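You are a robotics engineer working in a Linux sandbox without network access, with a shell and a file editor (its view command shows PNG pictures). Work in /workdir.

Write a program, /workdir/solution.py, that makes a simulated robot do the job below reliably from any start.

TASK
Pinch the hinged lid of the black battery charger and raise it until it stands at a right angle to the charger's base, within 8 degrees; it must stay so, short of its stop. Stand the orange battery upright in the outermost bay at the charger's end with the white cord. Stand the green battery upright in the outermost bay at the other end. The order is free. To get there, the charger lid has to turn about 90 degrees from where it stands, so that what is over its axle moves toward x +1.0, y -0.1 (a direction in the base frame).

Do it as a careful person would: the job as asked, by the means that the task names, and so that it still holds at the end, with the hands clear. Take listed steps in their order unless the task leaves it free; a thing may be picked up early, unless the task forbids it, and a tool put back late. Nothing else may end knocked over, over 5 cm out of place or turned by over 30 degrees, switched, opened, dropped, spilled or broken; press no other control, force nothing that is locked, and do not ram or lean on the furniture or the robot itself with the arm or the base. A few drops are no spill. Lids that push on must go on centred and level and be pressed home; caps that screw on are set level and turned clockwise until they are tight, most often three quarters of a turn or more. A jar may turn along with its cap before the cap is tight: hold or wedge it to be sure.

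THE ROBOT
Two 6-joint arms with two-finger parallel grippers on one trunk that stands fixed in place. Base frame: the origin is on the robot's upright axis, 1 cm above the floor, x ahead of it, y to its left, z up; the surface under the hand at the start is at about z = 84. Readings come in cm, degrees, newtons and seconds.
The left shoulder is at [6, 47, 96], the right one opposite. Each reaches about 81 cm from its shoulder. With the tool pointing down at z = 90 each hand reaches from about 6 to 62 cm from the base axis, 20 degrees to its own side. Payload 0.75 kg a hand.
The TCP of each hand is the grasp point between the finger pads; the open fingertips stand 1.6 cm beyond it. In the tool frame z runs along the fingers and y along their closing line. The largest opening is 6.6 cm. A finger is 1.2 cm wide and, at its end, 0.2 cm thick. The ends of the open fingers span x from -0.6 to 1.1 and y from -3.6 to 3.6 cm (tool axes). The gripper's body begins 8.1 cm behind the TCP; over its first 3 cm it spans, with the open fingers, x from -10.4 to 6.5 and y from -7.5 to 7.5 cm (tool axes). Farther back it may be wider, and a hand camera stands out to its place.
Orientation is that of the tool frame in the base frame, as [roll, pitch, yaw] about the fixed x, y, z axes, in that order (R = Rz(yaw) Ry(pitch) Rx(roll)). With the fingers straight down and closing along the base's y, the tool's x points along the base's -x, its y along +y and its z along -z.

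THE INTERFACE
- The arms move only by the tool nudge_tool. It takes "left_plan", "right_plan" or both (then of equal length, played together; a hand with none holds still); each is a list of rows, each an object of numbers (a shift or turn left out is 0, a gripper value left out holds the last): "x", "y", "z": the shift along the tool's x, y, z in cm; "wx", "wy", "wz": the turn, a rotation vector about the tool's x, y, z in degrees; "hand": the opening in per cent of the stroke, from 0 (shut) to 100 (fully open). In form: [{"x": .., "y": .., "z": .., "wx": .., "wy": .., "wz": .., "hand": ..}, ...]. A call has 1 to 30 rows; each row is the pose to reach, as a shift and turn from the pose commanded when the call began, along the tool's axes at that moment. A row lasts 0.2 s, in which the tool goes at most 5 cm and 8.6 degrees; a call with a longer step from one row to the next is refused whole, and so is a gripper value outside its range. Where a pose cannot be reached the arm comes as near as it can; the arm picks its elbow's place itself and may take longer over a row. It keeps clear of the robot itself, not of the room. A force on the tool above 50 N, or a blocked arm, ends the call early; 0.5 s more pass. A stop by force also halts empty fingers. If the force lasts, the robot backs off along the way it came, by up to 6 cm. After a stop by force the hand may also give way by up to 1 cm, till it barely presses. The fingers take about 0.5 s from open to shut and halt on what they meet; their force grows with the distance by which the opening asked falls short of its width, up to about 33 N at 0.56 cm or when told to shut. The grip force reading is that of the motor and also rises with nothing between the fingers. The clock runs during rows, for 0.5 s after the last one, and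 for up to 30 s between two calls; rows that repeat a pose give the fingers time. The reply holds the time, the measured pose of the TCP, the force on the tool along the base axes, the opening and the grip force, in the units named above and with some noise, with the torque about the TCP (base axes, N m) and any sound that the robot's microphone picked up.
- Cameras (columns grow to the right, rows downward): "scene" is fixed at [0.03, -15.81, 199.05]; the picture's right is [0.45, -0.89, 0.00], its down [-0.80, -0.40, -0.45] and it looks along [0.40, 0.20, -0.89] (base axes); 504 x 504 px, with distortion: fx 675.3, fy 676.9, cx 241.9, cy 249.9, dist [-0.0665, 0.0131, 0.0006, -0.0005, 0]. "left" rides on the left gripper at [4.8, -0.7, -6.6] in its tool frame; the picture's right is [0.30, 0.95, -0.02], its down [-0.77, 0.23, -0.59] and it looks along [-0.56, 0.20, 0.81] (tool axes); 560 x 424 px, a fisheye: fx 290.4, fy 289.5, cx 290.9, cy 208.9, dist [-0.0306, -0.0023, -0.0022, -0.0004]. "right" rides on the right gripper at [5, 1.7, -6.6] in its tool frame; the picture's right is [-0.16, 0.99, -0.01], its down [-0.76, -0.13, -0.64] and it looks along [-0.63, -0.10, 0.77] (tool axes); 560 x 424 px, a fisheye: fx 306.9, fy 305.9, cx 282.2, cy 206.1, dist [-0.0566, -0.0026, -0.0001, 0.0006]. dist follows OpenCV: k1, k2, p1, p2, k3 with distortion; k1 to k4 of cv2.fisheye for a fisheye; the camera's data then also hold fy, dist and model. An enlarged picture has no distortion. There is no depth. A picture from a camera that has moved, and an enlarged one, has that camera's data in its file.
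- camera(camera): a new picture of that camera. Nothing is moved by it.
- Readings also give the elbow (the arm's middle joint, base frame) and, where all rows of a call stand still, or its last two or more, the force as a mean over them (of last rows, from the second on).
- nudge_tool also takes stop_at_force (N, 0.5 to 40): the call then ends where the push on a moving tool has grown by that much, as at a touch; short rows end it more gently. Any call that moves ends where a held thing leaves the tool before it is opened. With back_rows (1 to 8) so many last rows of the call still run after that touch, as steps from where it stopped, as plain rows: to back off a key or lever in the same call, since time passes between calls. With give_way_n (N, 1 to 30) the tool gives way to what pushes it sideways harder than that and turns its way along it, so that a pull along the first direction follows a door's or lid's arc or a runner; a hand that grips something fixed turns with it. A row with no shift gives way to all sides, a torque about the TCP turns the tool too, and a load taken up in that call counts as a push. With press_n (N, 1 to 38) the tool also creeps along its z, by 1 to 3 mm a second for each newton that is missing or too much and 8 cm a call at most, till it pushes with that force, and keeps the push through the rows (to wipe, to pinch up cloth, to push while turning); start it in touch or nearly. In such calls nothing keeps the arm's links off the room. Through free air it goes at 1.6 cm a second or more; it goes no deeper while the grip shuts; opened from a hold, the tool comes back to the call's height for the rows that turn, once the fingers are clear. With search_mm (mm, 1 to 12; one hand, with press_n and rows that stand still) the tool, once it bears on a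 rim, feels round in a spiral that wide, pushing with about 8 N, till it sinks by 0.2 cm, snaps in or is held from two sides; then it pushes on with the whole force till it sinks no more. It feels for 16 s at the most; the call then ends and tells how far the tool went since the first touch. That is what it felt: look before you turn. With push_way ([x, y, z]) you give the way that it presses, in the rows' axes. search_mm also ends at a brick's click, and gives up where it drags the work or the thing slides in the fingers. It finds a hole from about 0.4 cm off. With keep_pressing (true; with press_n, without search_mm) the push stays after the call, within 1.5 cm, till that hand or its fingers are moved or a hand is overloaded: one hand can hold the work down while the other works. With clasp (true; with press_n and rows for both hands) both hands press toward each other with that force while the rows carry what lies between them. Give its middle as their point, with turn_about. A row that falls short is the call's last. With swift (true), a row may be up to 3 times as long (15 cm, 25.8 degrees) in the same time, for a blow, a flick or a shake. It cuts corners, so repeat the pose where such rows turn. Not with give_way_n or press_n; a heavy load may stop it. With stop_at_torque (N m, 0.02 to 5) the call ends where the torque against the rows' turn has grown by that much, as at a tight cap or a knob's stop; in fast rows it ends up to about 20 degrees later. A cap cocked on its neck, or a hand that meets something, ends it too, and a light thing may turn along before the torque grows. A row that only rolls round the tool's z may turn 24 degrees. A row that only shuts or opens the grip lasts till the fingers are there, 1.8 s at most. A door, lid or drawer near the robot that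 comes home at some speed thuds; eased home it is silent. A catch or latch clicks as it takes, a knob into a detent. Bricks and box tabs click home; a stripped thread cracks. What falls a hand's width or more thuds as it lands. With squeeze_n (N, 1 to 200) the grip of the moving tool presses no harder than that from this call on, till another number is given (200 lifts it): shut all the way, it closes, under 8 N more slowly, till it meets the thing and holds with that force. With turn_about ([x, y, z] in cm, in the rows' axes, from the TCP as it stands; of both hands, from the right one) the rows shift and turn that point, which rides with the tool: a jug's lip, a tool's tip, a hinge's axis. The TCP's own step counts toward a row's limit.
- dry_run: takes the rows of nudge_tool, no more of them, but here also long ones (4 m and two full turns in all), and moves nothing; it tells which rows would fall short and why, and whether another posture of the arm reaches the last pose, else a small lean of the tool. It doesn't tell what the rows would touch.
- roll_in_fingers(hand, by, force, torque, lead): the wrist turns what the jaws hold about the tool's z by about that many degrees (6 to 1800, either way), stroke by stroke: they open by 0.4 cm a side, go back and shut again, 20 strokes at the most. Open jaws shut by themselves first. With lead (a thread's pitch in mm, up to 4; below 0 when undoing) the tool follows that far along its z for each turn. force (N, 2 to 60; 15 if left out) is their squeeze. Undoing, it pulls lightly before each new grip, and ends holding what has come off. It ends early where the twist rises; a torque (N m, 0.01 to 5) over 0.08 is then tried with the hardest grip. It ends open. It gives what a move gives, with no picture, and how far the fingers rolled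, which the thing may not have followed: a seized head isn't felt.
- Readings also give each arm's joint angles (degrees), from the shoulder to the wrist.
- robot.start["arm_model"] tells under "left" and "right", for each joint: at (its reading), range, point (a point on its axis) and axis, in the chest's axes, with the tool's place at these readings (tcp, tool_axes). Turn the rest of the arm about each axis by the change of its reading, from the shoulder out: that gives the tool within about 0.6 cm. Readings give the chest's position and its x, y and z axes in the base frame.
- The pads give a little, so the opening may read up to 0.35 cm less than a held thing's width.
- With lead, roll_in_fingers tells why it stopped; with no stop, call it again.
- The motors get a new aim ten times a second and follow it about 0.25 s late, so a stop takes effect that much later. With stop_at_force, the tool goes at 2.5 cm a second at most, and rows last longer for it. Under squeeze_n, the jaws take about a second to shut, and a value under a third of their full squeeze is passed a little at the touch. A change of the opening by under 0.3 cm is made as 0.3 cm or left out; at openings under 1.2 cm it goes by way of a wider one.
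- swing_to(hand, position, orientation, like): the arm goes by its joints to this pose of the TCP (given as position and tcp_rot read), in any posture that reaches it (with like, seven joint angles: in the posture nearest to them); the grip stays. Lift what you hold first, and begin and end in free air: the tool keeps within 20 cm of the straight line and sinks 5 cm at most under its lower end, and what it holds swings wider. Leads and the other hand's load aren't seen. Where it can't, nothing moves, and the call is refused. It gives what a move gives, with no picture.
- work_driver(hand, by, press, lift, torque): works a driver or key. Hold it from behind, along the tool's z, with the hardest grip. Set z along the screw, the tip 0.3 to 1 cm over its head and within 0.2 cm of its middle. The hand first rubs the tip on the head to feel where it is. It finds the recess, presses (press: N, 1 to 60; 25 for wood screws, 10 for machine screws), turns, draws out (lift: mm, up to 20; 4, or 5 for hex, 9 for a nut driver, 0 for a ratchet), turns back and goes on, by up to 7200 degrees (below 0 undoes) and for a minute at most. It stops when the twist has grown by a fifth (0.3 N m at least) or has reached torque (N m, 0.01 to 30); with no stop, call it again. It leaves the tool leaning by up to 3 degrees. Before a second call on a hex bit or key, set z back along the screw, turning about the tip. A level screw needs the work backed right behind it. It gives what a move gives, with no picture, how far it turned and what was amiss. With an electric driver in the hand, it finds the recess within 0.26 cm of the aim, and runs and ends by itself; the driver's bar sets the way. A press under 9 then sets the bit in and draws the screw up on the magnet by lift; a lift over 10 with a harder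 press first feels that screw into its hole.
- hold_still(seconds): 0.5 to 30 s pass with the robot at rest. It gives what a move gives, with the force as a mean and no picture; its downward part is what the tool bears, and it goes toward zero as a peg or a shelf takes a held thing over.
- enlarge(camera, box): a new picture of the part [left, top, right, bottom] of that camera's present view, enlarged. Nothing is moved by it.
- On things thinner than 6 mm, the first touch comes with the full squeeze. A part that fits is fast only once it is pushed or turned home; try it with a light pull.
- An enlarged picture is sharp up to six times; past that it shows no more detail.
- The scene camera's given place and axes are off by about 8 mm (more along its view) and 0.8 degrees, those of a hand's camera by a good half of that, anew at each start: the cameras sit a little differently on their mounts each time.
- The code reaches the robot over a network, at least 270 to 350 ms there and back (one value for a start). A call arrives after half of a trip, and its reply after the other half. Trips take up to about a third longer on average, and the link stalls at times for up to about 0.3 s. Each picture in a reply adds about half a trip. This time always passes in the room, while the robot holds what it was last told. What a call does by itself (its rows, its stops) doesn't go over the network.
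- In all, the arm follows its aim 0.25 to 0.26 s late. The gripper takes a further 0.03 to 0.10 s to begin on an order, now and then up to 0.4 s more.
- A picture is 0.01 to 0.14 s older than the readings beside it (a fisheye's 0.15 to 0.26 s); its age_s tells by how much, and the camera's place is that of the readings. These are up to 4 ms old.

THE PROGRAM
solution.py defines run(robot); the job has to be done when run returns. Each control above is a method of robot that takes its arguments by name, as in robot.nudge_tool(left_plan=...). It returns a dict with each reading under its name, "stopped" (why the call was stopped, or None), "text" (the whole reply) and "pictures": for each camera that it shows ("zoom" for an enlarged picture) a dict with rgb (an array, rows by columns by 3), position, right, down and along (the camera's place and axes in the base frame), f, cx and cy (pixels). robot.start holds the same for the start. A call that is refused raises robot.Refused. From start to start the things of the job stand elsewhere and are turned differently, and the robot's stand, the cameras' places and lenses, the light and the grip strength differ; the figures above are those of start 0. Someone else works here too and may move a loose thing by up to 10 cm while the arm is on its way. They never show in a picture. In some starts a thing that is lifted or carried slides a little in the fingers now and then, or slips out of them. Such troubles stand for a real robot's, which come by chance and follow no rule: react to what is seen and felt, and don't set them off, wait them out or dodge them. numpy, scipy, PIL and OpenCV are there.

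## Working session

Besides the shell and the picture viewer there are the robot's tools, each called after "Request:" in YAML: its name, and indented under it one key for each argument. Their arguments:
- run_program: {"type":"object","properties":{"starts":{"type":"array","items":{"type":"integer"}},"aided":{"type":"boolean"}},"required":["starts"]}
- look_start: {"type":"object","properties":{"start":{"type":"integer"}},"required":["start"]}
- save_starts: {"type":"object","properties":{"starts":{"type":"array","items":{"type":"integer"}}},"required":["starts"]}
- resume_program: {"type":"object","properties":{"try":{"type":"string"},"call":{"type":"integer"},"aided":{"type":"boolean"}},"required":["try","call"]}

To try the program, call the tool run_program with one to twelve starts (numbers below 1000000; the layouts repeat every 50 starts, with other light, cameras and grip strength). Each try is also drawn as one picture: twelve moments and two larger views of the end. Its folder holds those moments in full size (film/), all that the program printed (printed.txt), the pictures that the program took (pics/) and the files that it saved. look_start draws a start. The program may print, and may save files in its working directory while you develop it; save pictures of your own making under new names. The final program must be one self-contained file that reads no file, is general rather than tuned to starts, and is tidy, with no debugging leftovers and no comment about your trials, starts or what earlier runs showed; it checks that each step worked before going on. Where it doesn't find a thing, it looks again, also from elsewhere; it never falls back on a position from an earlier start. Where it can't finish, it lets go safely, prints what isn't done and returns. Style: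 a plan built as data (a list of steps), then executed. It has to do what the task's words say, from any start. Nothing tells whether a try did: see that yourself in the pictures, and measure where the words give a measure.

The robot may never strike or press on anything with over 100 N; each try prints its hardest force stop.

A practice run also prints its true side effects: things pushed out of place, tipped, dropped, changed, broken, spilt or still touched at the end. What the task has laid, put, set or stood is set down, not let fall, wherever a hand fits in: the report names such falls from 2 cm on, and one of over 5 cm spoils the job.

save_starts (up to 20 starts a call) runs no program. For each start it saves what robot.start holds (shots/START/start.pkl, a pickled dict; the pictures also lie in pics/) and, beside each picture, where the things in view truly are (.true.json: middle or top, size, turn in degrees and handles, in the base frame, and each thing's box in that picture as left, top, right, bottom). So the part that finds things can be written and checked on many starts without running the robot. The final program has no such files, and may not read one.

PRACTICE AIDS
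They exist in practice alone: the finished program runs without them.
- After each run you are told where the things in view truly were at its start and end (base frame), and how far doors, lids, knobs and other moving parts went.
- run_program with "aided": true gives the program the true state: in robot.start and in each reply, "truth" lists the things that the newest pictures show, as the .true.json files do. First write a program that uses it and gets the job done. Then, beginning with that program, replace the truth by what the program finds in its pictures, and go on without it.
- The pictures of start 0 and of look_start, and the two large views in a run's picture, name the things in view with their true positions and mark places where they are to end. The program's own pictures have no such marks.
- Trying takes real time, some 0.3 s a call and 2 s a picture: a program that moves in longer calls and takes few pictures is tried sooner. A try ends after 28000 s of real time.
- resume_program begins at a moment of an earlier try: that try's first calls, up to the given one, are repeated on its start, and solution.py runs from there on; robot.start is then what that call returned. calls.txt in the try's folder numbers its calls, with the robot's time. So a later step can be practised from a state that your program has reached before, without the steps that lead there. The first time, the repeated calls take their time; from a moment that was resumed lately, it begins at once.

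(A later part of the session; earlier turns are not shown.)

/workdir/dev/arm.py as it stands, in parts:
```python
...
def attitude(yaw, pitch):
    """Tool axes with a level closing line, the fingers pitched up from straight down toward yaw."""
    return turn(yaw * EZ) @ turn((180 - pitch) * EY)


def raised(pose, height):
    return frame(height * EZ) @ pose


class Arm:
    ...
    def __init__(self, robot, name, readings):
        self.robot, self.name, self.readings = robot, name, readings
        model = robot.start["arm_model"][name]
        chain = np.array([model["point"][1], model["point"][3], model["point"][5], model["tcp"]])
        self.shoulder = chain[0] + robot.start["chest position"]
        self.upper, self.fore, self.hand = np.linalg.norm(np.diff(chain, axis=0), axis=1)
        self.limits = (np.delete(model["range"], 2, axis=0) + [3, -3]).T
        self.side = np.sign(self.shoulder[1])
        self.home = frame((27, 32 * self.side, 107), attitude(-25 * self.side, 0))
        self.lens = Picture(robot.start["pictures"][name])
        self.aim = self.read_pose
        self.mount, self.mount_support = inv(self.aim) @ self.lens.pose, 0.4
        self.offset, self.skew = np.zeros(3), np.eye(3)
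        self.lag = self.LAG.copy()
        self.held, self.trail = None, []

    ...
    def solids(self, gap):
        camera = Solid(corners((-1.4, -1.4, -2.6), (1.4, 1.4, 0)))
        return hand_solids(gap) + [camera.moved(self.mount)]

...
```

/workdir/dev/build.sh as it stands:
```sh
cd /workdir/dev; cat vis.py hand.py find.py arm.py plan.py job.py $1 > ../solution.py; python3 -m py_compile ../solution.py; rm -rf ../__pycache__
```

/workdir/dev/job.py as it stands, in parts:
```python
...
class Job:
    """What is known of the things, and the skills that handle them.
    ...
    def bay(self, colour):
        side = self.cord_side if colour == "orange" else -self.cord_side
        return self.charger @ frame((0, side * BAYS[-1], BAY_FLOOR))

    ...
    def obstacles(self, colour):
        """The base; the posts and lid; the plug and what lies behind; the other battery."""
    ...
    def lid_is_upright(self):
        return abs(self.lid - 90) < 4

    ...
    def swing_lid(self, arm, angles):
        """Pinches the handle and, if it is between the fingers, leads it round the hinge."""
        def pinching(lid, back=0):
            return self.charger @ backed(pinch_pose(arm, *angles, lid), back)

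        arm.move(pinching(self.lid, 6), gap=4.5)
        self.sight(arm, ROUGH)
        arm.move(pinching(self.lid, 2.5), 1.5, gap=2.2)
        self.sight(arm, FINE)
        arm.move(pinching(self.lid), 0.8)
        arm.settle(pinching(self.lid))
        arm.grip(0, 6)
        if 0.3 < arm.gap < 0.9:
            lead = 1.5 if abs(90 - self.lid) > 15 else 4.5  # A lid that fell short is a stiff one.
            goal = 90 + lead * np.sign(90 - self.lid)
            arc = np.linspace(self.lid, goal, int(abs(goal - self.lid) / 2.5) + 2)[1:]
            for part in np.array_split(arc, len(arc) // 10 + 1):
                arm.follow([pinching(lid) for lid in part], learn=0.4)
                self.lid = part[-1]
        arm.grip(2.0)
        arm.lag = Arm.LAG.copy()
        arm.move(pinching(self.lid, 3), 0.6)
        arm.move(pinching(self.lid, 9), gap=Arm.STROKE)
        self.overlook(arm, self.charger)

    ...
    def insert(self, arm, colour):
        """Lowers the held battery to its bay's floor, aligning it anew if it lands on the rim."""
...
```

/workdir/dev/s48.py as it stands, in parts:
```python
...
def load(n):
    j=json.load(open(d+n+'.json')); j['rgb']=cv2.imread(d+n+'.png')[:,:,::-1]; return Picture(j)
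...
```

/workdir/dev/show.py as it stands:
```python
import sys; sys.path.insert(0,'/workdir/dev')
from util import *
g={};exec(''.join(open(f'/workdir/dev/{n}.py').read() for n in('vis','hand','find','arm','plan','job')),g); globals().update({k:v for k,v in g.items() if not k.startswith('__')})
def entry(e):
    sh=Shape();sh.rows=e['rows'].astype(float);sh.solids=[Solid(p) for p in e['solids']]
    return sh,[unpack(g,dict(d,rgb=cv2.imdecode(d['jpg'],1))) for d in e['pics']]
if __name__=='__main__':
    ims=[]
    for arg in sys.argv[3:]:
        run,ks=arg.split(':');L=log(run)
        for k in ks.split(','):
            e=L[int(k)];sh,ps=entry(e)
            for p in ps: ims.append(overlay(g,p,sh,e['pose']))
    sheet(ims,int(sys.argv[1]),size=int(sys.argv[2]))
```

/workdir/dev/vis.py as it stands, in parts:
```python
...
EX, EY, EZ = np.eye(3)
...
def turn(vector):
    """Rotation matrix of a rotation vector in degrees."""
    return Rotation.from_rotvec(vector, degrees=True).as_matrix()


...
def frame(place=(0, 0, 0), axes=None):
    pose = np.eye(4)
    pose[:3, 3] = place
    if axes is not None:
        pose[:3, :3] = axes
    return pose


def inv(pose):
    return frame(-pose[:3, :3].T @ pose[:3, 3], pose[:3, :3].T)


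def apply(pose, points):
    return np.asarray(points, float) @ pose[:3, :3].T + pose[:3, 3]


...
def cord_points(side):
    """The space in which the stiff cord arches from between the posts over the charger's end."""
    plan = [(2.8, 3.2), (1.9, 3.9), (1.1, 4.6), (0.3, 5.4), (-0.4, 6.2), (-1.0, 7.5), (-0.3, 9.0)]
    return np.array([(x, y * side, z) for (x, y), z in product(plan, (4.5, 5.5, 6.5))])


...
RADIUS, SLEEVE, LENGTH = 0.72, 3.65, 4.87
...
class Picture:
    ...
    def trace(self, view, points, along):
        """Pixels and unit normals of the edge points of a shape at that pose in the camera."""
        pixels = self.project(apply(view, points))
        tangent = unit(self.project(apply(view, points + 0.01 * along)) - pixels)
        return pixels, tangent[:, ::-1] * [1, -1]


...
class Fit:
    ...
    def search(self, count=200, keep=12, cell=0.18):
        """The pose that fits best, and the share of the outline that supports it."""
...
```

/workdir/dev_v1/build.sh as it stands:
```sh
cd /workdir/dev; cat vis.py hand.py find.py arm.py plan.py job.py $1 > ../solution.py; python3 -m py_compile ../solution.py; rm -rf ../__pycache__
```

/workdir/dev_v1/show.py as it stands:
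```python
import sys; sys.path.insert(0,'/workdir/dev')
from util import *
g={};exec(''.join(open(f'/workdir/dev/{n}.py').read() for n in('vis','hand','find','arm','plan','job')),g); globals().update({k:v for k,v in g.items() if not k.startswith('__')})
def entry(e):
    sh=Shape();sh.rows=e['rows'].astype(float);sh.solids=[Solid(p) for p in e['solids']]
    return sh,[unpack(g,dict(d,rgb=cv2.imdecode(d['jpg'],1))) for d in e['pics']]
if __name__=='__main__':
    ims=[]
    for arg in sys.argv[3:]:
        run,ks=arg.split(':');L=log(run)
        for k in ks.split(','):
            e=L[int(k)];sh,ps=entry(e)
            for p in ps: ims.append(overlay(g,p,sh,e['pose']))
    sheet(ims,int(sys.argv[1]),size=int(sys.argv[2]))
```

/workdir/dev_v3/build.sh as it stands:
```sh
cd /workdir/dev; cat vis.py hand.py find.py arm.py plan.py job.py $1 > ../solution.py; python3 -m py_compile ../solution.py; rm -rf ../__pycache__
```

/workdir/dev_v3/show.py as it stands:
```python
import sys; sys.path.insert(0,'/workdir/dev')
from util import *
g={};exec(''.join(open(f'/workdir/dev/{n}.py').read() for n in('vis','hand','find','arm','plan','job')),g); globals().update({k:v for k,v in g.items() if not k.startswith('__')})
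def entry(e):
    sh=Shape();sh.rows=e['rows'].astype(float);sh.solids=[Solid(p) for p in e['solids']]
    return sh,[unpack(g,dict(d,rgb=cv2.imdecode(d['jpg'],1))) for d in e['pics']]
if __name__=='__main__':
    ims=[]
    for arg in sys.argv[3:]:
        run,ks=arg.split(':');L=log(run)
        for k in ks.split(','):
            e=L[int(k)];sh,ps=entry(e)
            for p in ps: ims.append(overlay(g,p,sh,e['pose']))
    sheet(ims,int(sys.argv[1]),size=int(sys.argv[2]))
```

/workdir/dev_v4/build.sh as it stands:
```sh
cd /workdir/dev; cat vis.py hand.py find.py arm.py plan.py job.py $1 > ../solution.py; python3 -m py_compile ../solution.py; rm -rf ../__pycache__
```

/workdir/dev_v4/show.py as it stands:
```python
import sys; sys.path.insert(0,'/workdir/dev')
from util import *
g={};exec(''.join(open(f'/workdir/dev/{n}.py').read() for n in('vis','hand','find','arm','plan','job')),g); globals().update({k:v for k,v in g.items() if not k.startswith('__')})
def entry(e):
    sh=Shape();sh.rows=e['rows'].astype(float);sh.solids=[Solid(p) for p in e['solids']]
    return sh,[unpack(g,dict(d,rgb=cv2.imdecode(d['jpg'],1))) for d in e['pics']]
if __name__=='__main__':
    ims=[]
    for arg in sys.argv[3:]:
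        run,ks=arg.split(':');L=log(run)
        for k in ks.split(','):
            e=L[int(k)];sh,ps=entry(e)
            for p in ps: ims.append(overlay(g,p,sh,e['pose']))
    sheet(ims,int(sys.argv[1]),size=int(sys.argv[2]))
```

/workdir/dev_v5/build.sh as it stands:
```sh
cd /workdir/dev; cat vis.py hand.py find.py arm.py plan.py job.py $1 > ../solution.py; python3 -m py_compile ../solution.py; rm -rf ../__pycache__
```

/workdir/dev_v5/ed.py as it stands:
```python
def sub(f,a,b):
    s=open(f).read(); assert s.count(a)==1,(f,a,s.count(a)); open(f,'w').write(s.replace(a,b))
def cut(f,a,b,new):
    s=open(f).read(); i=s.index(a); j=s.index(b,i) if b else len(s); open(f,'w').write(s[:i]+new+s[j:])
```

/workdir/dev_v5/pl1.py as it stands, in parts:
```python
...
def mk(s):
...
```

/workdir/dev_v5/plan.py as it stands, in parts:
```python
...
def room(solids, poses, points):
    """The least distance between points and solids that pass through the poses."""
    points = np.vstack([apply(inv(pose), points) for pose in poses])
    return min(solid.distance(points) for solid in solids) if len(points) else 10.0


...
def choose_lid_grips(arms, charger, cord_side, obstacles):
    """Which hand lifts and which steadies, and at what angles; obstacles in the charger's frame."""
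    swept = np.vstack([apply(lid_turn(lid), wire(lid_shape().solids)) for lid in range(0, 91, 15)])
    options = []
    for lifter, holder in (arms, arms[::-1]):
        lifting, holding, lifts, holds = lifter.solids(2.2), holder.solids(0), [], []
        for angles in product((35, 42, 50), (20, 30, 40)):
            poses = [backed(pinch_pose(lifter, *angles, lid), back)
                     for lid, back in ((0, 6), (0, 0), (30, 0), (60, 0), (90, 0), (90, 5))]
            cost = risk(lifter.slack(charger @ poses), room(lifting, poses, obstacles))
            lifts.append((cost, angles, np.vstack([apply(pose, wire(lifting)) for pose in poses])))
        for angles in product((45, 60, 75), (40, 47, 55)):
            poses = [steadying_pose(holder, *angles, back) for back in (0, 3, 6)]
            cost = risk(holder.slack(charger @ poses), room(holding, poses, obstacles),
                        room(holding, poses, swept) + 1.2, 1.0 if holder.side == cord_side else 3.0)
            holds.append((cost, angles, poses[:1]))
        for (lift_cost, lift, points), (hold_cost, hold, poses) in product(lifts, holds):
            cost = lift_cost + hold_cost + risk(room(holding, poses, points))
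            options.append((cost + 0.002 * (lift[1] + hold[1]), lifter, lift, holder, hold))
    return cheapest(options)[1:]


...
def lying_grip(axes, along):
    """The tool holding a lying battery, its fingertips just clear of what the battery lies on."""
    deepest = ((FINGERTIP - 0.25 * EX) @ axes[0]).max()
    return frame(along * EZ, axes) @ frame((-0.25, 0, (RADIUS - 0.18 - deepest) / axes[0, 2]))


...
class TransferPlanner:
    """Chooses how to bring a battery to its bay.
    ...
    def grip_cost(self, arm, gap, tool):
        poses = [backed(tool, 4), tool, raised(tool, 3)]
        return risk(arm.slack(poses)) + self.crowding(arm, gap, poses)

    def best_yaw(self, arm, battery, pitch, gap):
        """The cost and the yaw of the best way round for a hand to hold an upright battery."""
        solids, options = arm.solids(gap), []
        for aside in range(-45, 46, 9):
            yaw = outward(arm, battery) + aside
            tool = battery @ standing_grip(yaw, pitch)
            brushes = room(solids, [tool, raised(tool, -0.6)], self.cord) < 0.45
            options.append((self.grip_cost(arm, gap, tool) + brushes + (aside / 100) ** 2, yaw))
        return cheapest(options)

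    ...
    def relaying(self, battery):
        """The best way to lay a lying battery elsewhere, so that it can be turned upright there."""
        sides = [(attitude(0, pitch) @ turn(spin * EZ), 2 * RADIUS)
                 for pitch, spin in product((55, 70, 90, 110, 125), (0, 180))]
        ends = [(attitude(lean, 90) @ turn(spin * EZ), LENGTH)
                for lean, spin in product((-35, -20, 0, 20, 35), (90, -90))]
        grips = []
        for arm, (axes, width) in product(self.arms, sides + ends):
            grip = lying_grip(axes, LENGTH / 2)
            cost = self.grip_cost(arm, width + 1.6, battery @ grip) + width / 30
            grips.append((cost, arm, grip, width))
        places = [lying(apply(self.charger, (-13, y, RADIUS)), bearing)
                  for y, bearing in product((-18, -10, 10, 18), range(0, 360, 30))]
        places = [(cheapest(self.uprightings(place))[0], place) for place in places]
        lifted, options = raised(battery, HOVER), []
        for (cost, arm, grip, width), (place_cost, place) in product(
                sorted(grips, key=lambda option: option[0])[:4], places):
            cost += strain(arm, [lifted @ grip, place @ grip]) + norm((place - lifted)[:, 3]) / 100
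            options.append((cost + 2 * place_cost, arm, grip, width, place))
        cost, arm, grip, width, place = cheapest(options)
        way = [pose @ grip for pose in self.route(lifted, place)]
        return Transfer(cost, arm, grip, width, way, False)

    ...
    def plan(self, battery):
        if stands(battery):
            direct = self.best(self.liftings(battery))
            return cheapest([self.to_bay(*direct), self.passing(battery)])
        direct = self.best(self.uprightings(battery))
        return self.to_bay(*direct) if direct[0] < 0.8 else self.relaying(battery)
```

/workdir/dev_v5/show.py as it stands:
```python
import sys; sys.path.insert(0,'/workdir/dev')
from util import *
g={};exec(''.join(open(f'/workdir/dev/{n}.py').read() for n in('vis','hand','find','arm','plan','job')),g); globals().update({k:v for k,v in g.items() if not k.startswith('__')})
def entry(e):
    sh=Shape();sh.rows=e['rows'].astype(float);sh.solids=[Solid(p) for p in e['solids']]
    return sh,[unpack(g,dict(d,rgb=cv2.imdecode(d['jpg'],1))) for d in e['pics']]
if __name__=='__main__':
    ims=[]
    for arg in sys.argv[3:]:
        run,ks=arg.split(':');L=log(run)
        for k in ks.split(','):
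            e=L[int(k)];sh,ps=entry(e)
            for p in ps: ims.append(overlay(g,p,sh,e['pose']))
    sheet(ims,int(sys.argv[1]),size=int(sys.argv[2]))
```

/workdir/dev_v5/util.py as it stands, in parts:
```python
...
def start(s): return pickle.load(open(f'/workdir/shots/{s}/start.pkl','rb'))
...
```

```bash
cd /workdir; for s in 5344 5040; do echo == $s; grep -v "sight\|fit#\|cand" runs/025_start$s/trace.txt | cut -c1-150 | awk '/FAULT/{f=1} f || /SURVEY|PLAN/' | head -34; done
```

```text
== 5344
SURVEY t 11.3 [45.07  3.03 84.36] yaw 3.7 lid 0.8 cord -1 [0.5  0.18]
SURVEY t 107.7 [44.64  2.57 84.11] yaw 1.9 lid 89.1 cord -1 [0.5  0.18]
PLAN right cost 2.00 1.44 False [ 0.32  0.38 -0.87] [-12.    0.   -0.2] [ 0. -0.  1.]
SURVEY t 168.4 [45.06  3.16 84.53] yaw 3.6 lid 88.9 cord -1 [0.5  0.18]
PLAN left cost 1.52 1.44 True [ 0.26 -0.43 -0.87] [-6.3 -3.6  4.2] [ 0. -0.  1.]
FAULT orange [-0.76  0.28  8.32  0.56]
TROUBLE t 243.3 the battery has left the left hand
SURVEY t 264.7 [44.99  3.09 84.44] yaw 3.5 lid 88.8 cord -1 [0.5  0.18]
FOUND t 291.2 orange [-0.58 -3.78  3.83] [0.85 0.52 0.  ]
PLAN right cost 1.63 1.44 False [0.82 0.   0.57] [-11.18 -10.11   0.72] [-1.    0.06  0.  ]
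PICKED right 1.23 [ 51.  50.  58. -10.  40.  25.] [-0.84  0.13  0.46]
TROUBLE t 406.3 the charger is not in view
TROUBLE t 486.4 the charger is not in view
TROUBLE t 591.4 the charger is not where it was
== 5040
SURVEY t 12.0 [52.34  0.77 84.59] yaw -2.7 lid 0.6 cord -1 [0.5  0.18]
SURVEY t 105.5 [52.14  0.63 83.98] yaw -3.1 lid 85.5 cord -1 [0.5  0.18]
SURVEY t 195.5 [52.14  0.61 84.54] yaw -2.9 lid 95.6 cord -1 [0.5  0.18]
SURVEY t 278.3 [51.64  0.22 84.16] yaw -4.0 lid 82.9 cord -1 [0.5  0.18]
SURVEY t 365.8 [52.09  0.54 84.48] yaw -3.2 lid 95.2 cord -1 [0.5  0.18]
PLAN right cost 1.97 1.44 False [ 0.44  0.24 -0.87] [-12.   -7.   -0.2] [-0. -0.  1.]
SURVEY t 421.6 [52.02  0.56 84.34] yaw -3.1 lid 94.6 cord -1 [0.51 0.18]
PLAN left cost 1.61 1.44 True [ 0.33 -0.52 -0.79] [-6.3 -3.6  4.2] [0. 0. 1.]
SURVEY t 545.4 [52.2   0.77 84.57] yaw -2.8 lid 95.2 orange[-0.02 -3.62  1.1 ] [-0.    0.01  1.  ] cord -1 [0.5  0.18]
PLAN left cost 1.47 1.44 True [ 0.37 -0.33 -0.87] [-6.3  3.6  4.2] [ 0. -0.  1.]
FAULT green [ 0.35  0.09 -4.5  -4.74]
TROUBLE t 614.4 the battery has left the left hand
SURVEY t 635.5 [52.12  0.85 84.25] yaw -3.1 lid 94.1 orange[-0.01 -3.61  1.15] [-0.01  0.    1.  ] cord -1 [0.51 0.18]
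FOUND t 643.0 green [0.74 3.78 3.71] [-1.   -0.01  0.  ]
PLAN left cost 0.91 1.44 False [ 0.82  0.   -0.57] [-11.37 -10.83   0.72] [-0.89  0.45  0.  ]
PICKED left 1.24 [-52.  51.  58.  34.  51. 113.] [ 0.22 -0.16 -0.36]
SURVEY t 698.9 [52.38  0.84 84.54] yaw -2.6 lid 94.7 orange[-0.02 -3.61  1.12] [-0.01  0.01  1.  ] cord -1 [0.5  0.18]
FOUND t 707.4 green [-11.78 -10.42   0.55] [-0.88  0.47  0.  ]
PLAN right cost 0.21 1.44 True [ 0.86  0.   -0.52] [-6.3  3.6  4.2] [-0. -0.  1.]
PICKED right 1.24 [ 65.  49.  68. -34.  71. -69.] [0.15 0.62 0.42]
 MEASURE t 766.6 green h -0.17 miss [63.84 -3.28] mm tilt 1.3 held [0.57 0.   1.47] [-0.83 -0.01 -0.55] 1.24
 MEASURE t 778.6 green h 0.94 miss [19.67 -2.73] mm tilt 0.5 held [ 0.55 -0.01  1.5 ] [-0.83 -0.   -0.55] 1.24
  creep 0.7 8 -0.7,-0.5,8.6 -0.9,-0.4,8.5 -0.7,-0.2,7.6 -0.7,-0.2,7.6 -0.7,-0.2,7.6 -0.6,0.8,5.4 -0.5,0.9,4.9 0.3,0.1,4.9
 MEASURE t 795.4 green h 0.49 miss [0.22 0.23] mm tilt 0.6 held [0.57 0.02 1.46] [-0.83 -0.   -0.56] 1.24
  creep -0.35 14 0.2,0.2,4.9 0.1,0.2,5.1 -0.4,0.0,5.6 0.3,-0.3,5.3 0.4,-0.4,5.2 1.1,-0.4,2.7 1.1,-0.4,2.7 0.4,-0.1,2.4 0.1,0.0,1.6 -0.2,-0.4,1.3 -0.4,
 MEASURE t 816.6 green h -0.42 miss [0.01 0.26] mm tilt 0.8 held [0.56 0.03 1.45] [-0.83  0.01 -0.56] 1.24
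 MEASURE t 822.0 green h -1.79 miss [-2.5  -1.58] mm tilt 2.2 held [0.55 0.01 1.45] [-0.81  0.   -0.58] 1.24
SURVEY t 836.3 [52.04  0.68 84.49] yaw -2.9 lid 95.4 green[-0.03  3.57  1.07] [ 0.02 -0.01  1.  ] orange[-0.03 -3.6   1.11] [-0.    0.02  1.  ] cord -
```

View /workdir/runs/025_start5344/film.png

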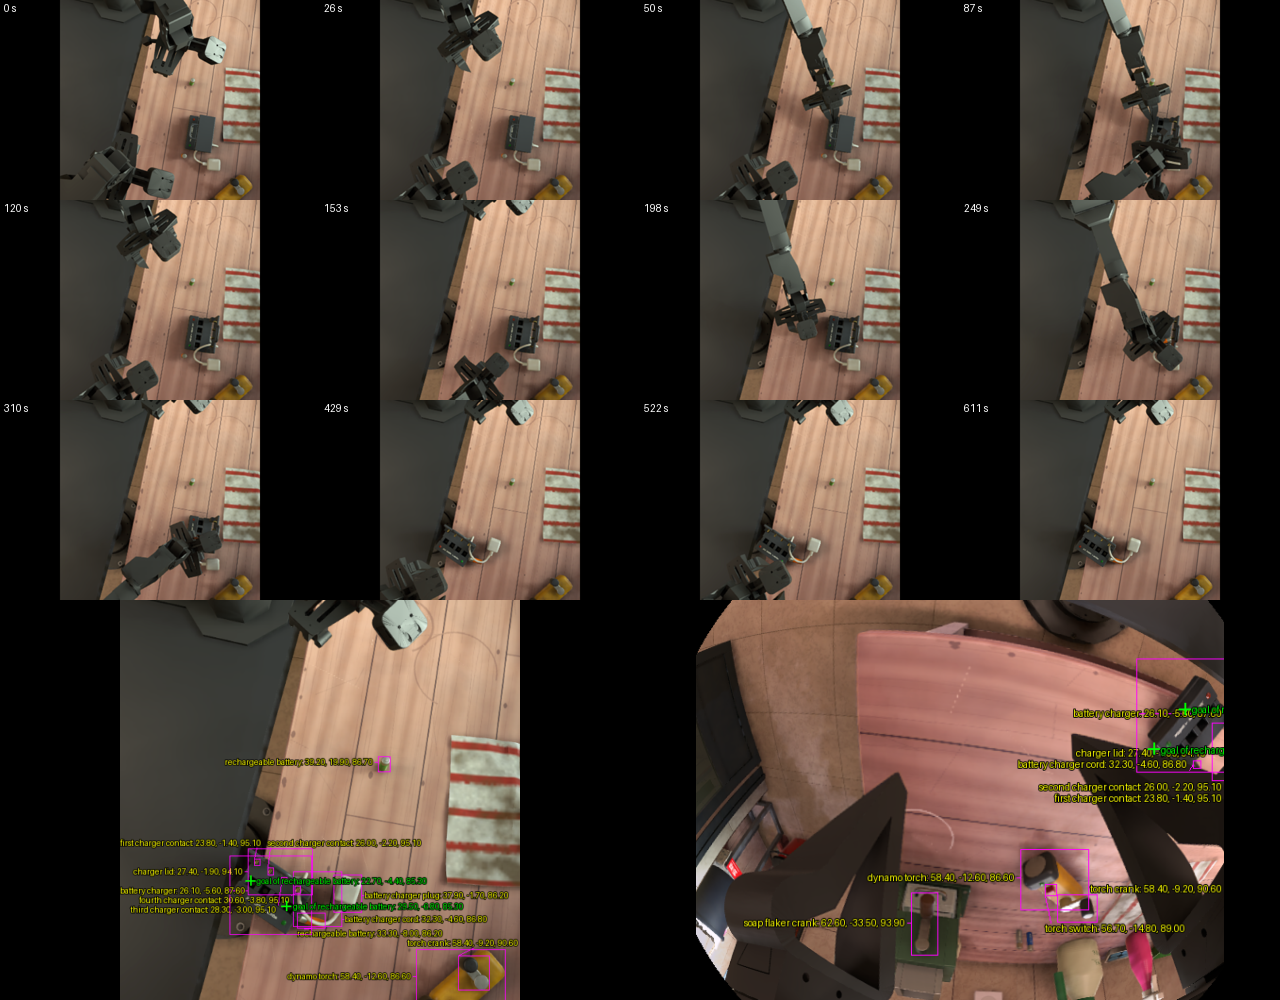

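```bash
cd /workdir && python3 - <<'E'
import glob,re
import numpy as np
first=[]
for f in sorted(glob.glob('runs/0*/trace.txt')):
    seq=[];pend=False
    for l in open(f):
        if l.startswith('TRACK'): pend=True
        if l.startswith('SURVEY') and pend:
            m=re.search(r'lid (-?[\d.]+)',l)
            if m: seq.append(float(m[1]))
            pend=False
    if seq and f>='runs/016': first.append(seq[0])
    if len(seq)>1: print(f.split('/')[1],seq)
print(len(first),np.sort(first).round(1)[:14],np.sort(first)[-8:],np.median(first))
E
grep -n "fit_battery" runs/025_start5344/trace.txt | tail -9 | cut -c1-110; n=$(grep "fit_battery" runs/025_start5344/trace.txt | tail -9 | sed 's/.*fit#\([0-9]*\).*/\1/' | sed -n '1p;4p;7p' | tr '\n' ',' | sed 's/,$//'); python3 dev/show.py 3 440 025_start5344:$n
```

```text
018_start77706 [85.5, 88.4]
019_start4213 [57.8, 92.0]
021_start120 [83.9, 85.8, 87.2]
024_start4213 [58.1, 89.9]
025_start5040 [85.5, 95.6, 82.9, 95.2]
025_start5141 [85.0, 94.2, 90.7]
65 [57.8 58.1 83.9 85.  85.5 85.5 86.  86.3 86.9 87.1 87.3 87.6 88.  88. ] [91.  91.4 91.4 91.5 91.8 91.8 92.1 93.3] 89.4
208:   fit#144 fit_battery [ 0.37 -0.76  0.42] [ 3.8 -1.   0. ] sup 0.77
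209:   fit#145 fit_battery [ 0.24 -0.74  0.21] [ 3.6 -0.3  0. ] sup 0.74
210:   fit#146 fit_battery [-0.86 -4.36  1.76] [14.1 -2.5 -0. ] sup 0.49
211:   fit#147 fit_battery [ 0.1  -0.03 -0.02] [ 0.2 -0.8  0. ] sup 0.83
212:   fit#148 fit_battery [ 0.09 -0.03 -0.04] [ 0.2 -0.8  0. ] sup 0.84
213:   fit#149 fit_battery [ 0.1  -0.03 -0.01] [ 0.2 -0.9  0. ] sup 0.84
214:   fit#150 fit_battery [-0.04 -0.07  0.05] [-2.1 -0.5  0. ] sup 0.84
215:   fit#151 fit_battery [-0.04 -0.07  0.02] [-2.  -0.3 -0. ] sup 0.83
216:   fit#152 fit_battery [-0.03 -0.07  0.08] [-2.1 -0.5  0. ] sup 0.84
```

View /workdir/pics/a.png

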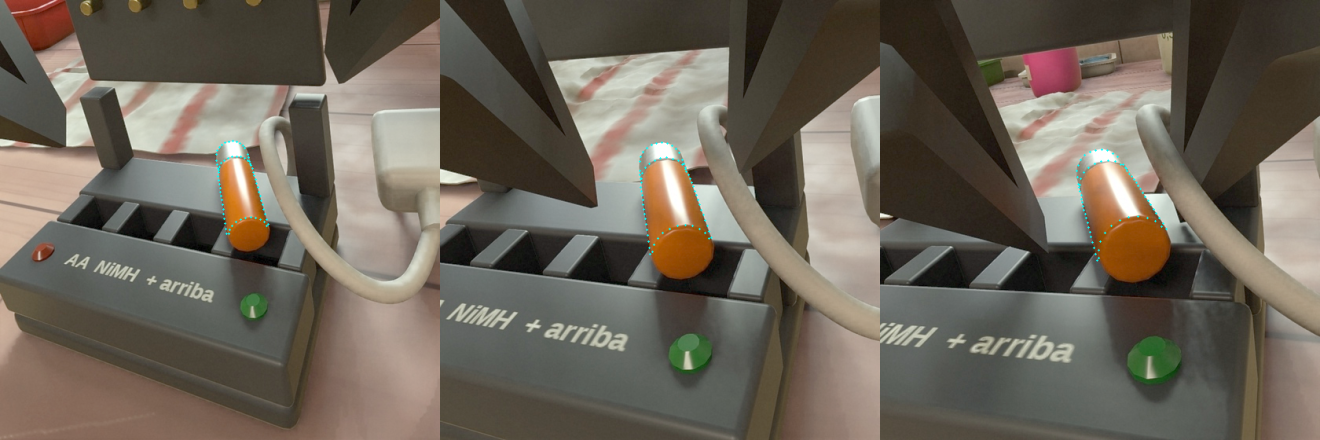

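```bash
cd /workdir/dev && python3 - <<'E'
from ed import *
sub('job.py','''            lead = 1.5 if abs(90 - self.lid) > 15 else 4.5  # A lid that fell short is a stiff one.
            goal = 90 + lead * np.sign(90 - self.lid)
''','''            goal = 90 + 2 * np.sign(90 - self.lid)  # The lid trails the hand a little.
''')
sub('job.py','return abs(self.lid - 90) < 4','return abs(self.lid - 90) < 5')
sub('plan.py','''    def best_yaw(self, arm, battery, pitch, gap):''','''    def meets_cord(self, arm, gap, poses):
        return room(arm.solids(gap), poses, self.cord) < 0.45

    def best_yaw(self, arm, battery, pitch, gap):''')
sub('plan.py','''        solids, options = arm.solids(gap), []
        for aside in range''','''        options = []
        for aside in range''')
sub('plan.py','brushes = room(solids, [tool, raised(tool, -0.6)], self.cord) < 0.45','brushes = self.meets_cord(arm, gap, [tool, raised(tool, -0.6)])')
sub('plan.py','''        sides = [(attitude(0, pitch) @ turn(spin * EZ), 2 * RADIUS)
                 for pitch, spin in product((55, 70, 90, 110, 125), (0, 180))]
        ends = [(attitude(lean, 90) @ turn(spin * EZ), LENGTH)
                for lean, spin in product((-35, -20, 0, 20, 35), (90, -90))]
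        grips = []
        for arm, (axes, width) in product(self.arms, sides + ends):
            grip = lying_grip(axes, LENGTH / 2)
            cost = self.grip_cost(arm, width + 1.6, battery @ grip) + width / 30
''','''        sides = [(attitude(0, pitch) @ turn(spin * EZ), 2 * RADIUS, off)
                 for pitch, spin, off in product((55, 70, 90, 110, 125), (0, 180), (-1.6, 0, 1.6))]
        ends = [(attitude(lean, 90) @ turn(spin * EZ), LENGTH, 0)
                for lean, spin in product((-35, -20, 0, 20, 35), (90, -90))]
        grips = []
        for arm, (axes, width, off) in product(self.arms, sides + ends):
            grip = lying_grip(axes, LENGTH / 2 + off)
            cost = (self.grip_cost(arm, width + 1.6, battery @ grip) + width / 30 + abs(off) / 4
                    + 2 * self.meets_cord(arm, width + 1.6, [battery @ grip]))
''')
E
cat > s53.py <<'E'
import sys,time; sys.path.insert(0,'/workdir/dev')
sys.dont_write_bytecode=True
from pl1 import *
j=mk(0);j.charger=frame((44.99,3.09,84.44),turn(3.5*EZ));j.batteries={'green':frame((39.2,19.9,84.44))}
for foot,way in (((-0.58,-3.78,3.83),31),((-.5,-3.6,3.75),0),((.5,-3.6,3.75),180),((0,-4,3.75),90),((0,-4,3.75),135),((-1.8,-4,3.75),90),((-10,-5,.72),0),((-6,-5,.72),90)):
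    b=j.charger@frame(foot,turn(way*EZ)@turn(90*EY));j.batteries['orange']=b;t0=time.time()
    P=TransferPlanner(j.arms,Counter(),j.charger,j.bay('orange'),j.obstacles('orange'),apply(j.charger,cord_points(-1)));T=P.plan(b)
    t=inv(j.charger)@b@T.grip
    print(foot,way,T.arm.name,'cost %.2f'%T.cost,T.width,T.to_bay,'tcp',t[:3,3],'z',t[:3,2],'along %.1f'%T.grip[2,3],'cord %.2f'%room(T.arm.solids(T.width+1.6),[t],cord_points(-1)),'%.0fs'%(time.time()-t0))
E
python3 s53.py
```

```text
(-0.58, -3.78, 3.83) 31 left cost 3.17 4.87 False tcp [ 1.21 -2.02  5.1 ] z [ 0.3  -0.49 -0.82] along 2.4 cord 1.52 2s
(-0.5, -3.6, 3.75) 0 right cost 2.55 4.87 False tcp [ 1.93 -4.18  5.02] z [ 0.    0.57 -0.82] along 2.4 cord 0.68 2s
(0.5, -3.6, 3.75) 180 left cost 1.01 1.44 False tcp [-2.83 -3.6   4.6 ] z [ 0.57 -0.   -0.82] along 3.3 cord 1.07 2s
(0, -4, 3.75) 90 left cost 2.52 1.44 False tcp [0.   0.24 5.03] z [-0.   -0.34 -0.94] along 4.2 cord 2.77 2s
(0, -4, 3.75) 135 left cost 1.01 1.44 False tcp [-2.14 -1.86  5.02] z [ 0.41 -0.41 -0.82] along 3.0 cord 3.27 2s
(-1.8, -4, 3.75) 90 right cost 1.02 4.87 False tcp [-2.38 -1.56  5.02] z [ 0.57  0.   -0.82] along 2.4 cord 1.16 2s
(-10, -5, 0.72) 0 right cost 0.65 1.44 False tcp [-7.77 -5.    2.  ] z [ 0.34  0.   -0.94] along 2.2 cord 5.83 2s
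(-6, -5, 0.72) 90 right cost 0.83 4.87 False tcp [-6.2  -2.57  2.  ] z [ 0.34  0.   -0.94] along 2.4 cord 4.33 2s
```

```bash
cd /workdir/dev && cat > s54.py <<'E'
import sys,time; sys.path.insert(0,'/workdir/dev')
sys.dont_write_bytecode=True
from pl1 import *
j=mk(0);j.charger=frame((44.99,3.09,84.44),turn(3.5*EZ));j.batteries={'green':frame((39.2,19.9,84.44))}
for foot,way in (((-0.58,-3.78,3.83),31),((-.5,-3.6,3.75),0),((0,-4,3.75),90)):
    b=j.charger@frame(foot,turn(way*EZ)@turn(90*EY));j.batteries['orange']=b
    P=TransferPlanner(j.arms,Counter(),j.charger,j.bay('orange'),j.obstacles('orange'),apply(j.charger,cord_points(-1)))
    sides=[(attitude(0,p)@turn(s*EZ),2*RADIUS,o,(p,s)) for p,s,o in product((55,70,90,110,125),(0,180),(-1.6,0,1.6))]
    ends=[(attitude(l,90)@turn(s*EZ),LENGTH,0,(l,s)) for l,s in product((-35,-20,0,20,35),(90,-90))]
    R=[]
    for a,(ax,w,o,n) in product(j.arms,sides+ends):
        t=b@lying_grip(ax,LENGTH/2+o)
        R.append((round(P.grip_cost(a,w+1.6,t),2),a.name,w,o,n,'cord %.2f'%room(a.solids(w+1.6),[t],P.cord),'lid %.2f'%room(a.solids(w+1.6),[t],P.obstacles[1])))
    print(foot,way)
    for r in sorted(R)[:9]: print('  ',r)
E
python3 s54.py; cd ..; for s in 5549 5602 5141; do grep -v "sight\|fit#\|cand\|MEAS\|creep" runs/025_start$s/trace.txt | cut -c1-110 | awk '/FAULT/{f=1} f' | head -9;done
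```

```text
(-0.58, -3.78, 3.83) 31
   (0.49, 'right', 1.44, -1.6, (125, 0), 'cord -0.42', 'lid 0.95')
   (0.59, 'right', 1.44, -1.6, (110, 0), 'cord -0.36', 'lid 0.51')
   (0.6, 'right', 1.44, -1.6, (125, 180), 'cord -0.45', 'lid 0.88')
   (0.88, 'right', 1.44, 0, (125, 0), 'cord -0.16', 'lid -0.03')
   (1.06, 'right', 1.44, 0, (125, 180), 'cord -0.27', 'lid -0.04')
   (1.06, 'right', 1.44, 1.6, (125, 0), 'cord 0.23', 'lid -0.35')
   (1.27, 'right', 1.44, 0, (110, 0), 'cord 0.09', 'lid -0.40')
   (1.37, 'right', 1.44, 1.6, (125, 180), 'cord 0.08', 'lid -0.39')
   (2.34, 'left', 4.87, 0, (-35, 90), 'cord 1.52', 'lid -0.81')
(-0.5, -3.6, 3.75) 0
   (0.41, 'right', 1.44, -1.6, (125, 180), 'cord -0.24', 'lid 1.51')
   (0.43, 'left', 1.44, -1.6, (125, 180), 'cord -0.24', 'lid 1.51')
   (0.45, 'right', 1.44, -1.6, (125, 0), 'cord -0.25', 'lid 1.77')
   (0.47, 'left', 1.44, -1.6, (125, 0), 'cord -0.25', 'lid 1.77')
   (0.64, 'right', 1.44, 0, (125, 0), 'cord -0.59', 'lid 0.23')
   (0.7, 'left', 1.44, 0, (125, 0), 'cord -0.59', 'lid 0.23')
   (0.79, 'right', 1.44, -1.6, (110, 0), 'cord -0.35', 'lid 0.58')
   (0.81, 'right', 1.44, 0, (125, 180), 'cord -0.66', 'lid 0.05')
   (0.85, 'left', 1.44, 0, (125, 180), 'cord -0.66', 'lid 0.05')
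(0, -4, 3.75) 90
   (0.34, 'left', 4.87, 0, (-35, 90), 'cord 0.13', 'lid 2.10')
   (0.34, 'right', 4.87, 0, (-35, 90), 'cord 0.13', 'lid 2.10')
   (0.41, 'left', 4.87, 0, (-35, -90), 'cord 0.07', 'lid 1.82')
   (0.42, 'right', 4.87, 0, (-35, -90), 'cord 0.07', 'lid 1.82')
   (0.58, 'left', 4.87, 0, (-20, 90), 'cord -0.16', 'lid 0.70')
   (0.88, 'left', 4.87, 0, (-20, -90), 'cord -0.11', 'lid 0.03')
   (1.43, 'left', 1.44, 1.6, (55, 180), 'cord 2.88', 'lid -0.57')
   (1.43, 'left', 1.44, 1.6, (70, 180), 'cord 2.77', 'lid -0.57')
   (1.47, 'left', 1.44, 1.6, (70, 0), 'cord 2.67', 'lid -0.50')
FAULT green [-0.59 -0.6   5.78  6.19]
TROUBLE t 424.6 the battery has left the left hand
SURVEY t 445.7 [47.96  1.56 84.86] yaw 7.1 lid 91.2 orange[-0.   -3.6   1.13] [-0.01  0.01  1.  ] cord -1 [0.5
FOUND t 453.8 green [-0.49  2.97  2.99] [0. 0. 1.]
PLAN right cost 1.72 1.44 True [ 0.6   0.4  -0.69] [-6.3  3.6  4.2] [ 0. -0.  1.]
PICKED right 1.25 [ 59.  53.  55. -38.  36.  51.] [ 0.57 -0.87  0.31]
SURVEY t 629.1 [47.86  1.38 84.73] yaw 6.9 lid 90.1 green[-0.02  3.53  1.12] [0.02 0.   1.  ] orange[ 0.01 -3.
FAULT orange [0.03 0.33 7.11 1.86]
TROUBLE t 171.1 the battery has left the left hand
SURVEY t 191.7 [48.49  3.64 84.53] yaw -1.0 lid 91.2 cord -1 [0.42 0.22]
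FOUND t 200.5 orange [ -4.94 -12.88   0.63] [-0.04  1.    0.  ]
PLAN right cost 0.65 1.44 False [0.94 0.   0.34] [-11.4  -10.88   0.72] [-0.87  0.48  0.  ]
TROUBLE t 227.8 the fingers missed the orange battery
SURVEY t 243.8 [48.34  3.44 84.37] yaw -1.6 lid 91.0 cord -1 [0.42 0.21]
FOUND t 253.1 orange [-6.33 -6.51  0.72] [-0.4   0.91  0.  ]
PLAN left cost 0.73 1.44 False [ 0.82  0.   -0.57] [-11.18  -9.95   0.72] [-1.   -0.03  0.  ]
FAULT orange [0.38 0.37 0.22 2.65]
TROUBLE t 367.7 the battery has left the left hand
SURVEY t 388.6 [48.67 -5.53 84.31] yaw 3.5 lid 90.8 cord -1 [0.56 0.18]
FOUND t 396.1 orange [ 0.75 -3.88  3.75] [-0.96  0.26  0.  ]
PLAN right cost 0.94 1.44 False [ 0.82  0.   -0.57] [-11.18 -10.11   0.72] [-1.    0.06  0.  ]
PICKED right 1.25 [ 56.  46.  67. -42.  57.  86.] [ 0.72 -0.47 -0.01]
SURVEY t 442.2 [48.53 -5.87 84.22] yaw 4.5 lid 90.8 cord -1 [0.56 0.18]
FOUND t 450.0 orange [-10.93  -9.38   0.79] [-0.99  0.1   0.  ]
PLAN right cost 0.25 1.44 True [ 0.86  0.   -0.52] [-6.3 -3.6  4.2] [-0. -0.  1.]
```

```bash
cd /workdir/dev && python3 - <<'E'
from ed import *
sub('plan.py','''width / 30 + abs(off) / 4
                    + 2 * self.meets_cord(''','''width / 30 + abs(off) / 8
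                    + self.meets_cord(''')
import pickle,numpy as np,json
s=pickle.load(open('/workdir/shots/0/start.pkl','rb'))
def plain(o):
    if isinstance(o,dict): return {k:plain(v) for k,v in o.items()}
    return np.asarray(o).tolist()
open('resume.py','w').write('''
_run3=run
_init3=Job.__init__
def init3(self,robot): _init3(self,robot);self.lid=90.0
Job.__init__=init3
def run(robot):
    st=dict(robot.start);st.setdefault('arm_model',%r)
    st['pictures']={c:robot.camera(camera=c)['pictures'][c] for c in ('scene','left','right')}
    robot.start=st
    _run3(robot)
'''%plain(s['arm_model']))
E
python3 s53.py; cd ..; sh dev/build.sh "debug.py resume.py"; awk '$2>240 && $2<266' runs/025_start5344/calls.txt
```

```text
(-0.58, -3.78, 3.83) 31 right cost 2.42 1.44 False tcp [-0.37 -3.65  5.1 ] z [ 0.49  0.3  -0.82] along 0.3 cord -0.42 2s
(-0.5, -3.6, 3.75) 0 right cost 2.36 1.44 False tcp [-0.56 -3.6   4.6 ] z [ 0.57  0.   -0.82] along -0.1 cord -0.24 2s
(0.5, -3.6, 3.75) 180 left cost 1.01 1.44 False tcp [-2.83 -3.6   4.6 ] z [ 0.57 -0.   -0.82] along 3.3 cord 1.07 2s
(0, -4, 3.75) 90 right cost 2.15 4.87 False tcp [-0.58 -1.56  5.02] z [ 0.57  0.   -0.82] along 2.4 cord 0.13 2s
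(0, -4, 3.75) 135 left cost 1.01 1.44 False tcp [-2.14 -1.86  5.02] z [ 0.41 -0.41 -0.82] along 3.0 cord 3.27 2s
(-1.8, -4, 3.75) 90 right cost 1.02 4.87 False tcp [-2.38 -1.56  5.02] z [ 0.57  0.   -0.82] along 2.4 cord 1.16 2s
(-10, -5, 0.72) 0 right cost 0.65 1.44 False tcp [-7.77 -5.    2.  ] z [ 0.34  0.   -0.94] along 2.2 cord 5.83 2s
(-6, -5, 0.72) 90 right cost 0.83 4.87 False tcp [-6.2  -2.57  2.  ] z [ 0.34  0.   -0.94] along 2.4 cord 4.33 2s
120 240.2 s nudge_tool
121 241.6 s nudge_tool
122 243.3 s nudge_tool
123 244.7 s nudge_tool
124 247.2 s nudge_tool
125 249.2 s nudge_tool
126 250.8 s nudge_tool
127 253.7 s nudge_tool
128 255.7 s nudge_tool
129 258.2 s swing_to
130 260.2 s swing_to
131 262.4 s nudge_tool
132 264.7 s nudge_tool
133 265.0 s enlarge
```

Request:
resume_program:
  try: "025_start5344"
  call: 130

```text
start 5344: the program ran to its end; ended at 749 s after 300 calls; force stops 0; side effects: none; picture: runs/026_start5344/film.png
truly, at the start (base frame, cm): charger lid middle [46.0, 3.6, 91.3], turned to -0.0 degrees (shut 0.0, open 100.0); rechargeable battery middle [39.2, 19.9, 86.7], turned 50.0 degrees; rechargeable battery middle [41.8, -4.5, 86.7], turned 120.0 degrees; battery charger middle [45.0, 3.5, 87.6], turned -86.0 degrees; battery charger cord middle [48.3, -0.6, 87.2]; battery charger plug middle [51.6, -4.8, 86.3], turned -80.0 degrees; torch switch middle [56.7, -14.8, 89.0], slid to 0.0 (shut 0.0, open 0.8); torch crank middle [58.4, -9.2, 90.6], turned to 0.0 degrees (shut 0.0, open 360.0); dynamo torch middle [58.4, -12.6, 86.6], turned -127.0 degrees; linen napkin middle [64.2, 17.7, 84.3], its own corners [[49.7, 28.4, 84.2], [53.6, 3.2, 84.2], [78.7, 7.2, 84.2], [74.7, 32.0, 84.2]], 98% lying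 open; soap flaker crank middle [62.6, -33.5, 93.9], turned to 0.0 degrees (shut 0.0, open 360.0)
truly, at the end (base frame, cm): charger lid middle [49.5, 5.7, 94.1], turned to 89.1 degrees (shut 0.0, open 100.0); rechargeable battery middle [45.5, 9.0, 87.9], turned 55.0 degrees; first charger bay top [45.5, 9.0, 85.3], turned -85.0 degrees; rechargeable battery middle [46.1, 1.9, 87.9], turned 98.0 degrees; fourth charger bay top [46.1, 1.8, 85.3], turned -85.0 degrees; first charger contact middle [48.4, 9.2, 95.1], slid to -0.0 (shut 0.0, open 0.4); second charger contact middle [48.6, 6.8, 95.1], slid to -0.0 (shut 0.0, open 0.4); third charger contact middle [48.8, 4.4, 95.1], slid to -0.0 (shut 0.0, open 0.4); soap flaker crank middle [62.6, -33.5, 93.9], turned to 0.0 degrees (shut 0.0, open 360.0); torch switch middle [56.7, -14.8, 89.0], slid to 0.0 (shut 0.0, open 0.8); battery charger middle [45.8, 5.4, 87.6], turned -85.0 degrees; fourth charger contact middle [49.0, 2.1, 95.1], slid to -0.0 (shut 0.0, open 0.4); battery charger plug middle [52.2, -5.3, 86.2], turned -97.0 degrees; dynamo torch middle [58.4, -12.6, 86.6], turned -127.0 degrees; torch crank middle [58.4, -9.2, 90.6], turned to 0.0 degrees (shut 0.0, open 360.0); battery charger cord middle [49.1, 0.8, 86.9]
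truly, parts that move: charger lid turns from 0 (shut) to 100 (open) degrees: -0 at the start, -0 to 92.3 on the way, 89.1 at the end; torch switch slides from 0 (shut) to 8 (open) mm: 0 at the start, 0 to 0 on the way, 0 at the end; torch crank turns from 0 (shut) to 360 (open) degrees: 0 at the start, 0 to 0 on the way, 0 at the end; soap flaker crank turns from 0 (shut) to 360 (open) degrees: 0 at the start, 0 to 0 on the way, 0 at the end; stain spray trigger turns from 0 (shut) to 18 (open) degrees: -0 at the start, -0 to -0 on the way, -0 at the end; sprayer trigger button slides from 0 (shut) to 4 (open) mm: -0 at the start, -0 to -0 on the way, -0 at the end; flake drawer slides from 0 (shut) to 80 (open) mm: 0 at the start, 0 to 0 on the way, 0 at the end; first charger contact slides from 0 (shut) to 4 (open) mm: -0 at the start, -0 to -0 on the way, -0 at the end
lid 88.7 wall 790
```

```bash
cd /workdir && sh dev/build.sh && awk 'length>100' solution.py; grep -n "open(\|imwrite\|pickle\|truth\|print(\|say(" solution.py; md5sum solution.py; wc -l solution.py; rm -rf dev_v6; cp -r dev dev_v6; for s in 7040 7141 7220 7306 7448 7544 7621 7733 7815 7928 8037 8103; do ls -d runs/*_start$s 2>/dev/null; done; diff /tmp/solution_run023.py solution.py | grep -c '^[<>]'
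```

```text
1609:            print("Trouble:", trouble)
1614:        print("Not done:", step.goal)
6d70b3eaf821d296754cfcee2672ff9e  solution.py
1614 solution.py
52
```

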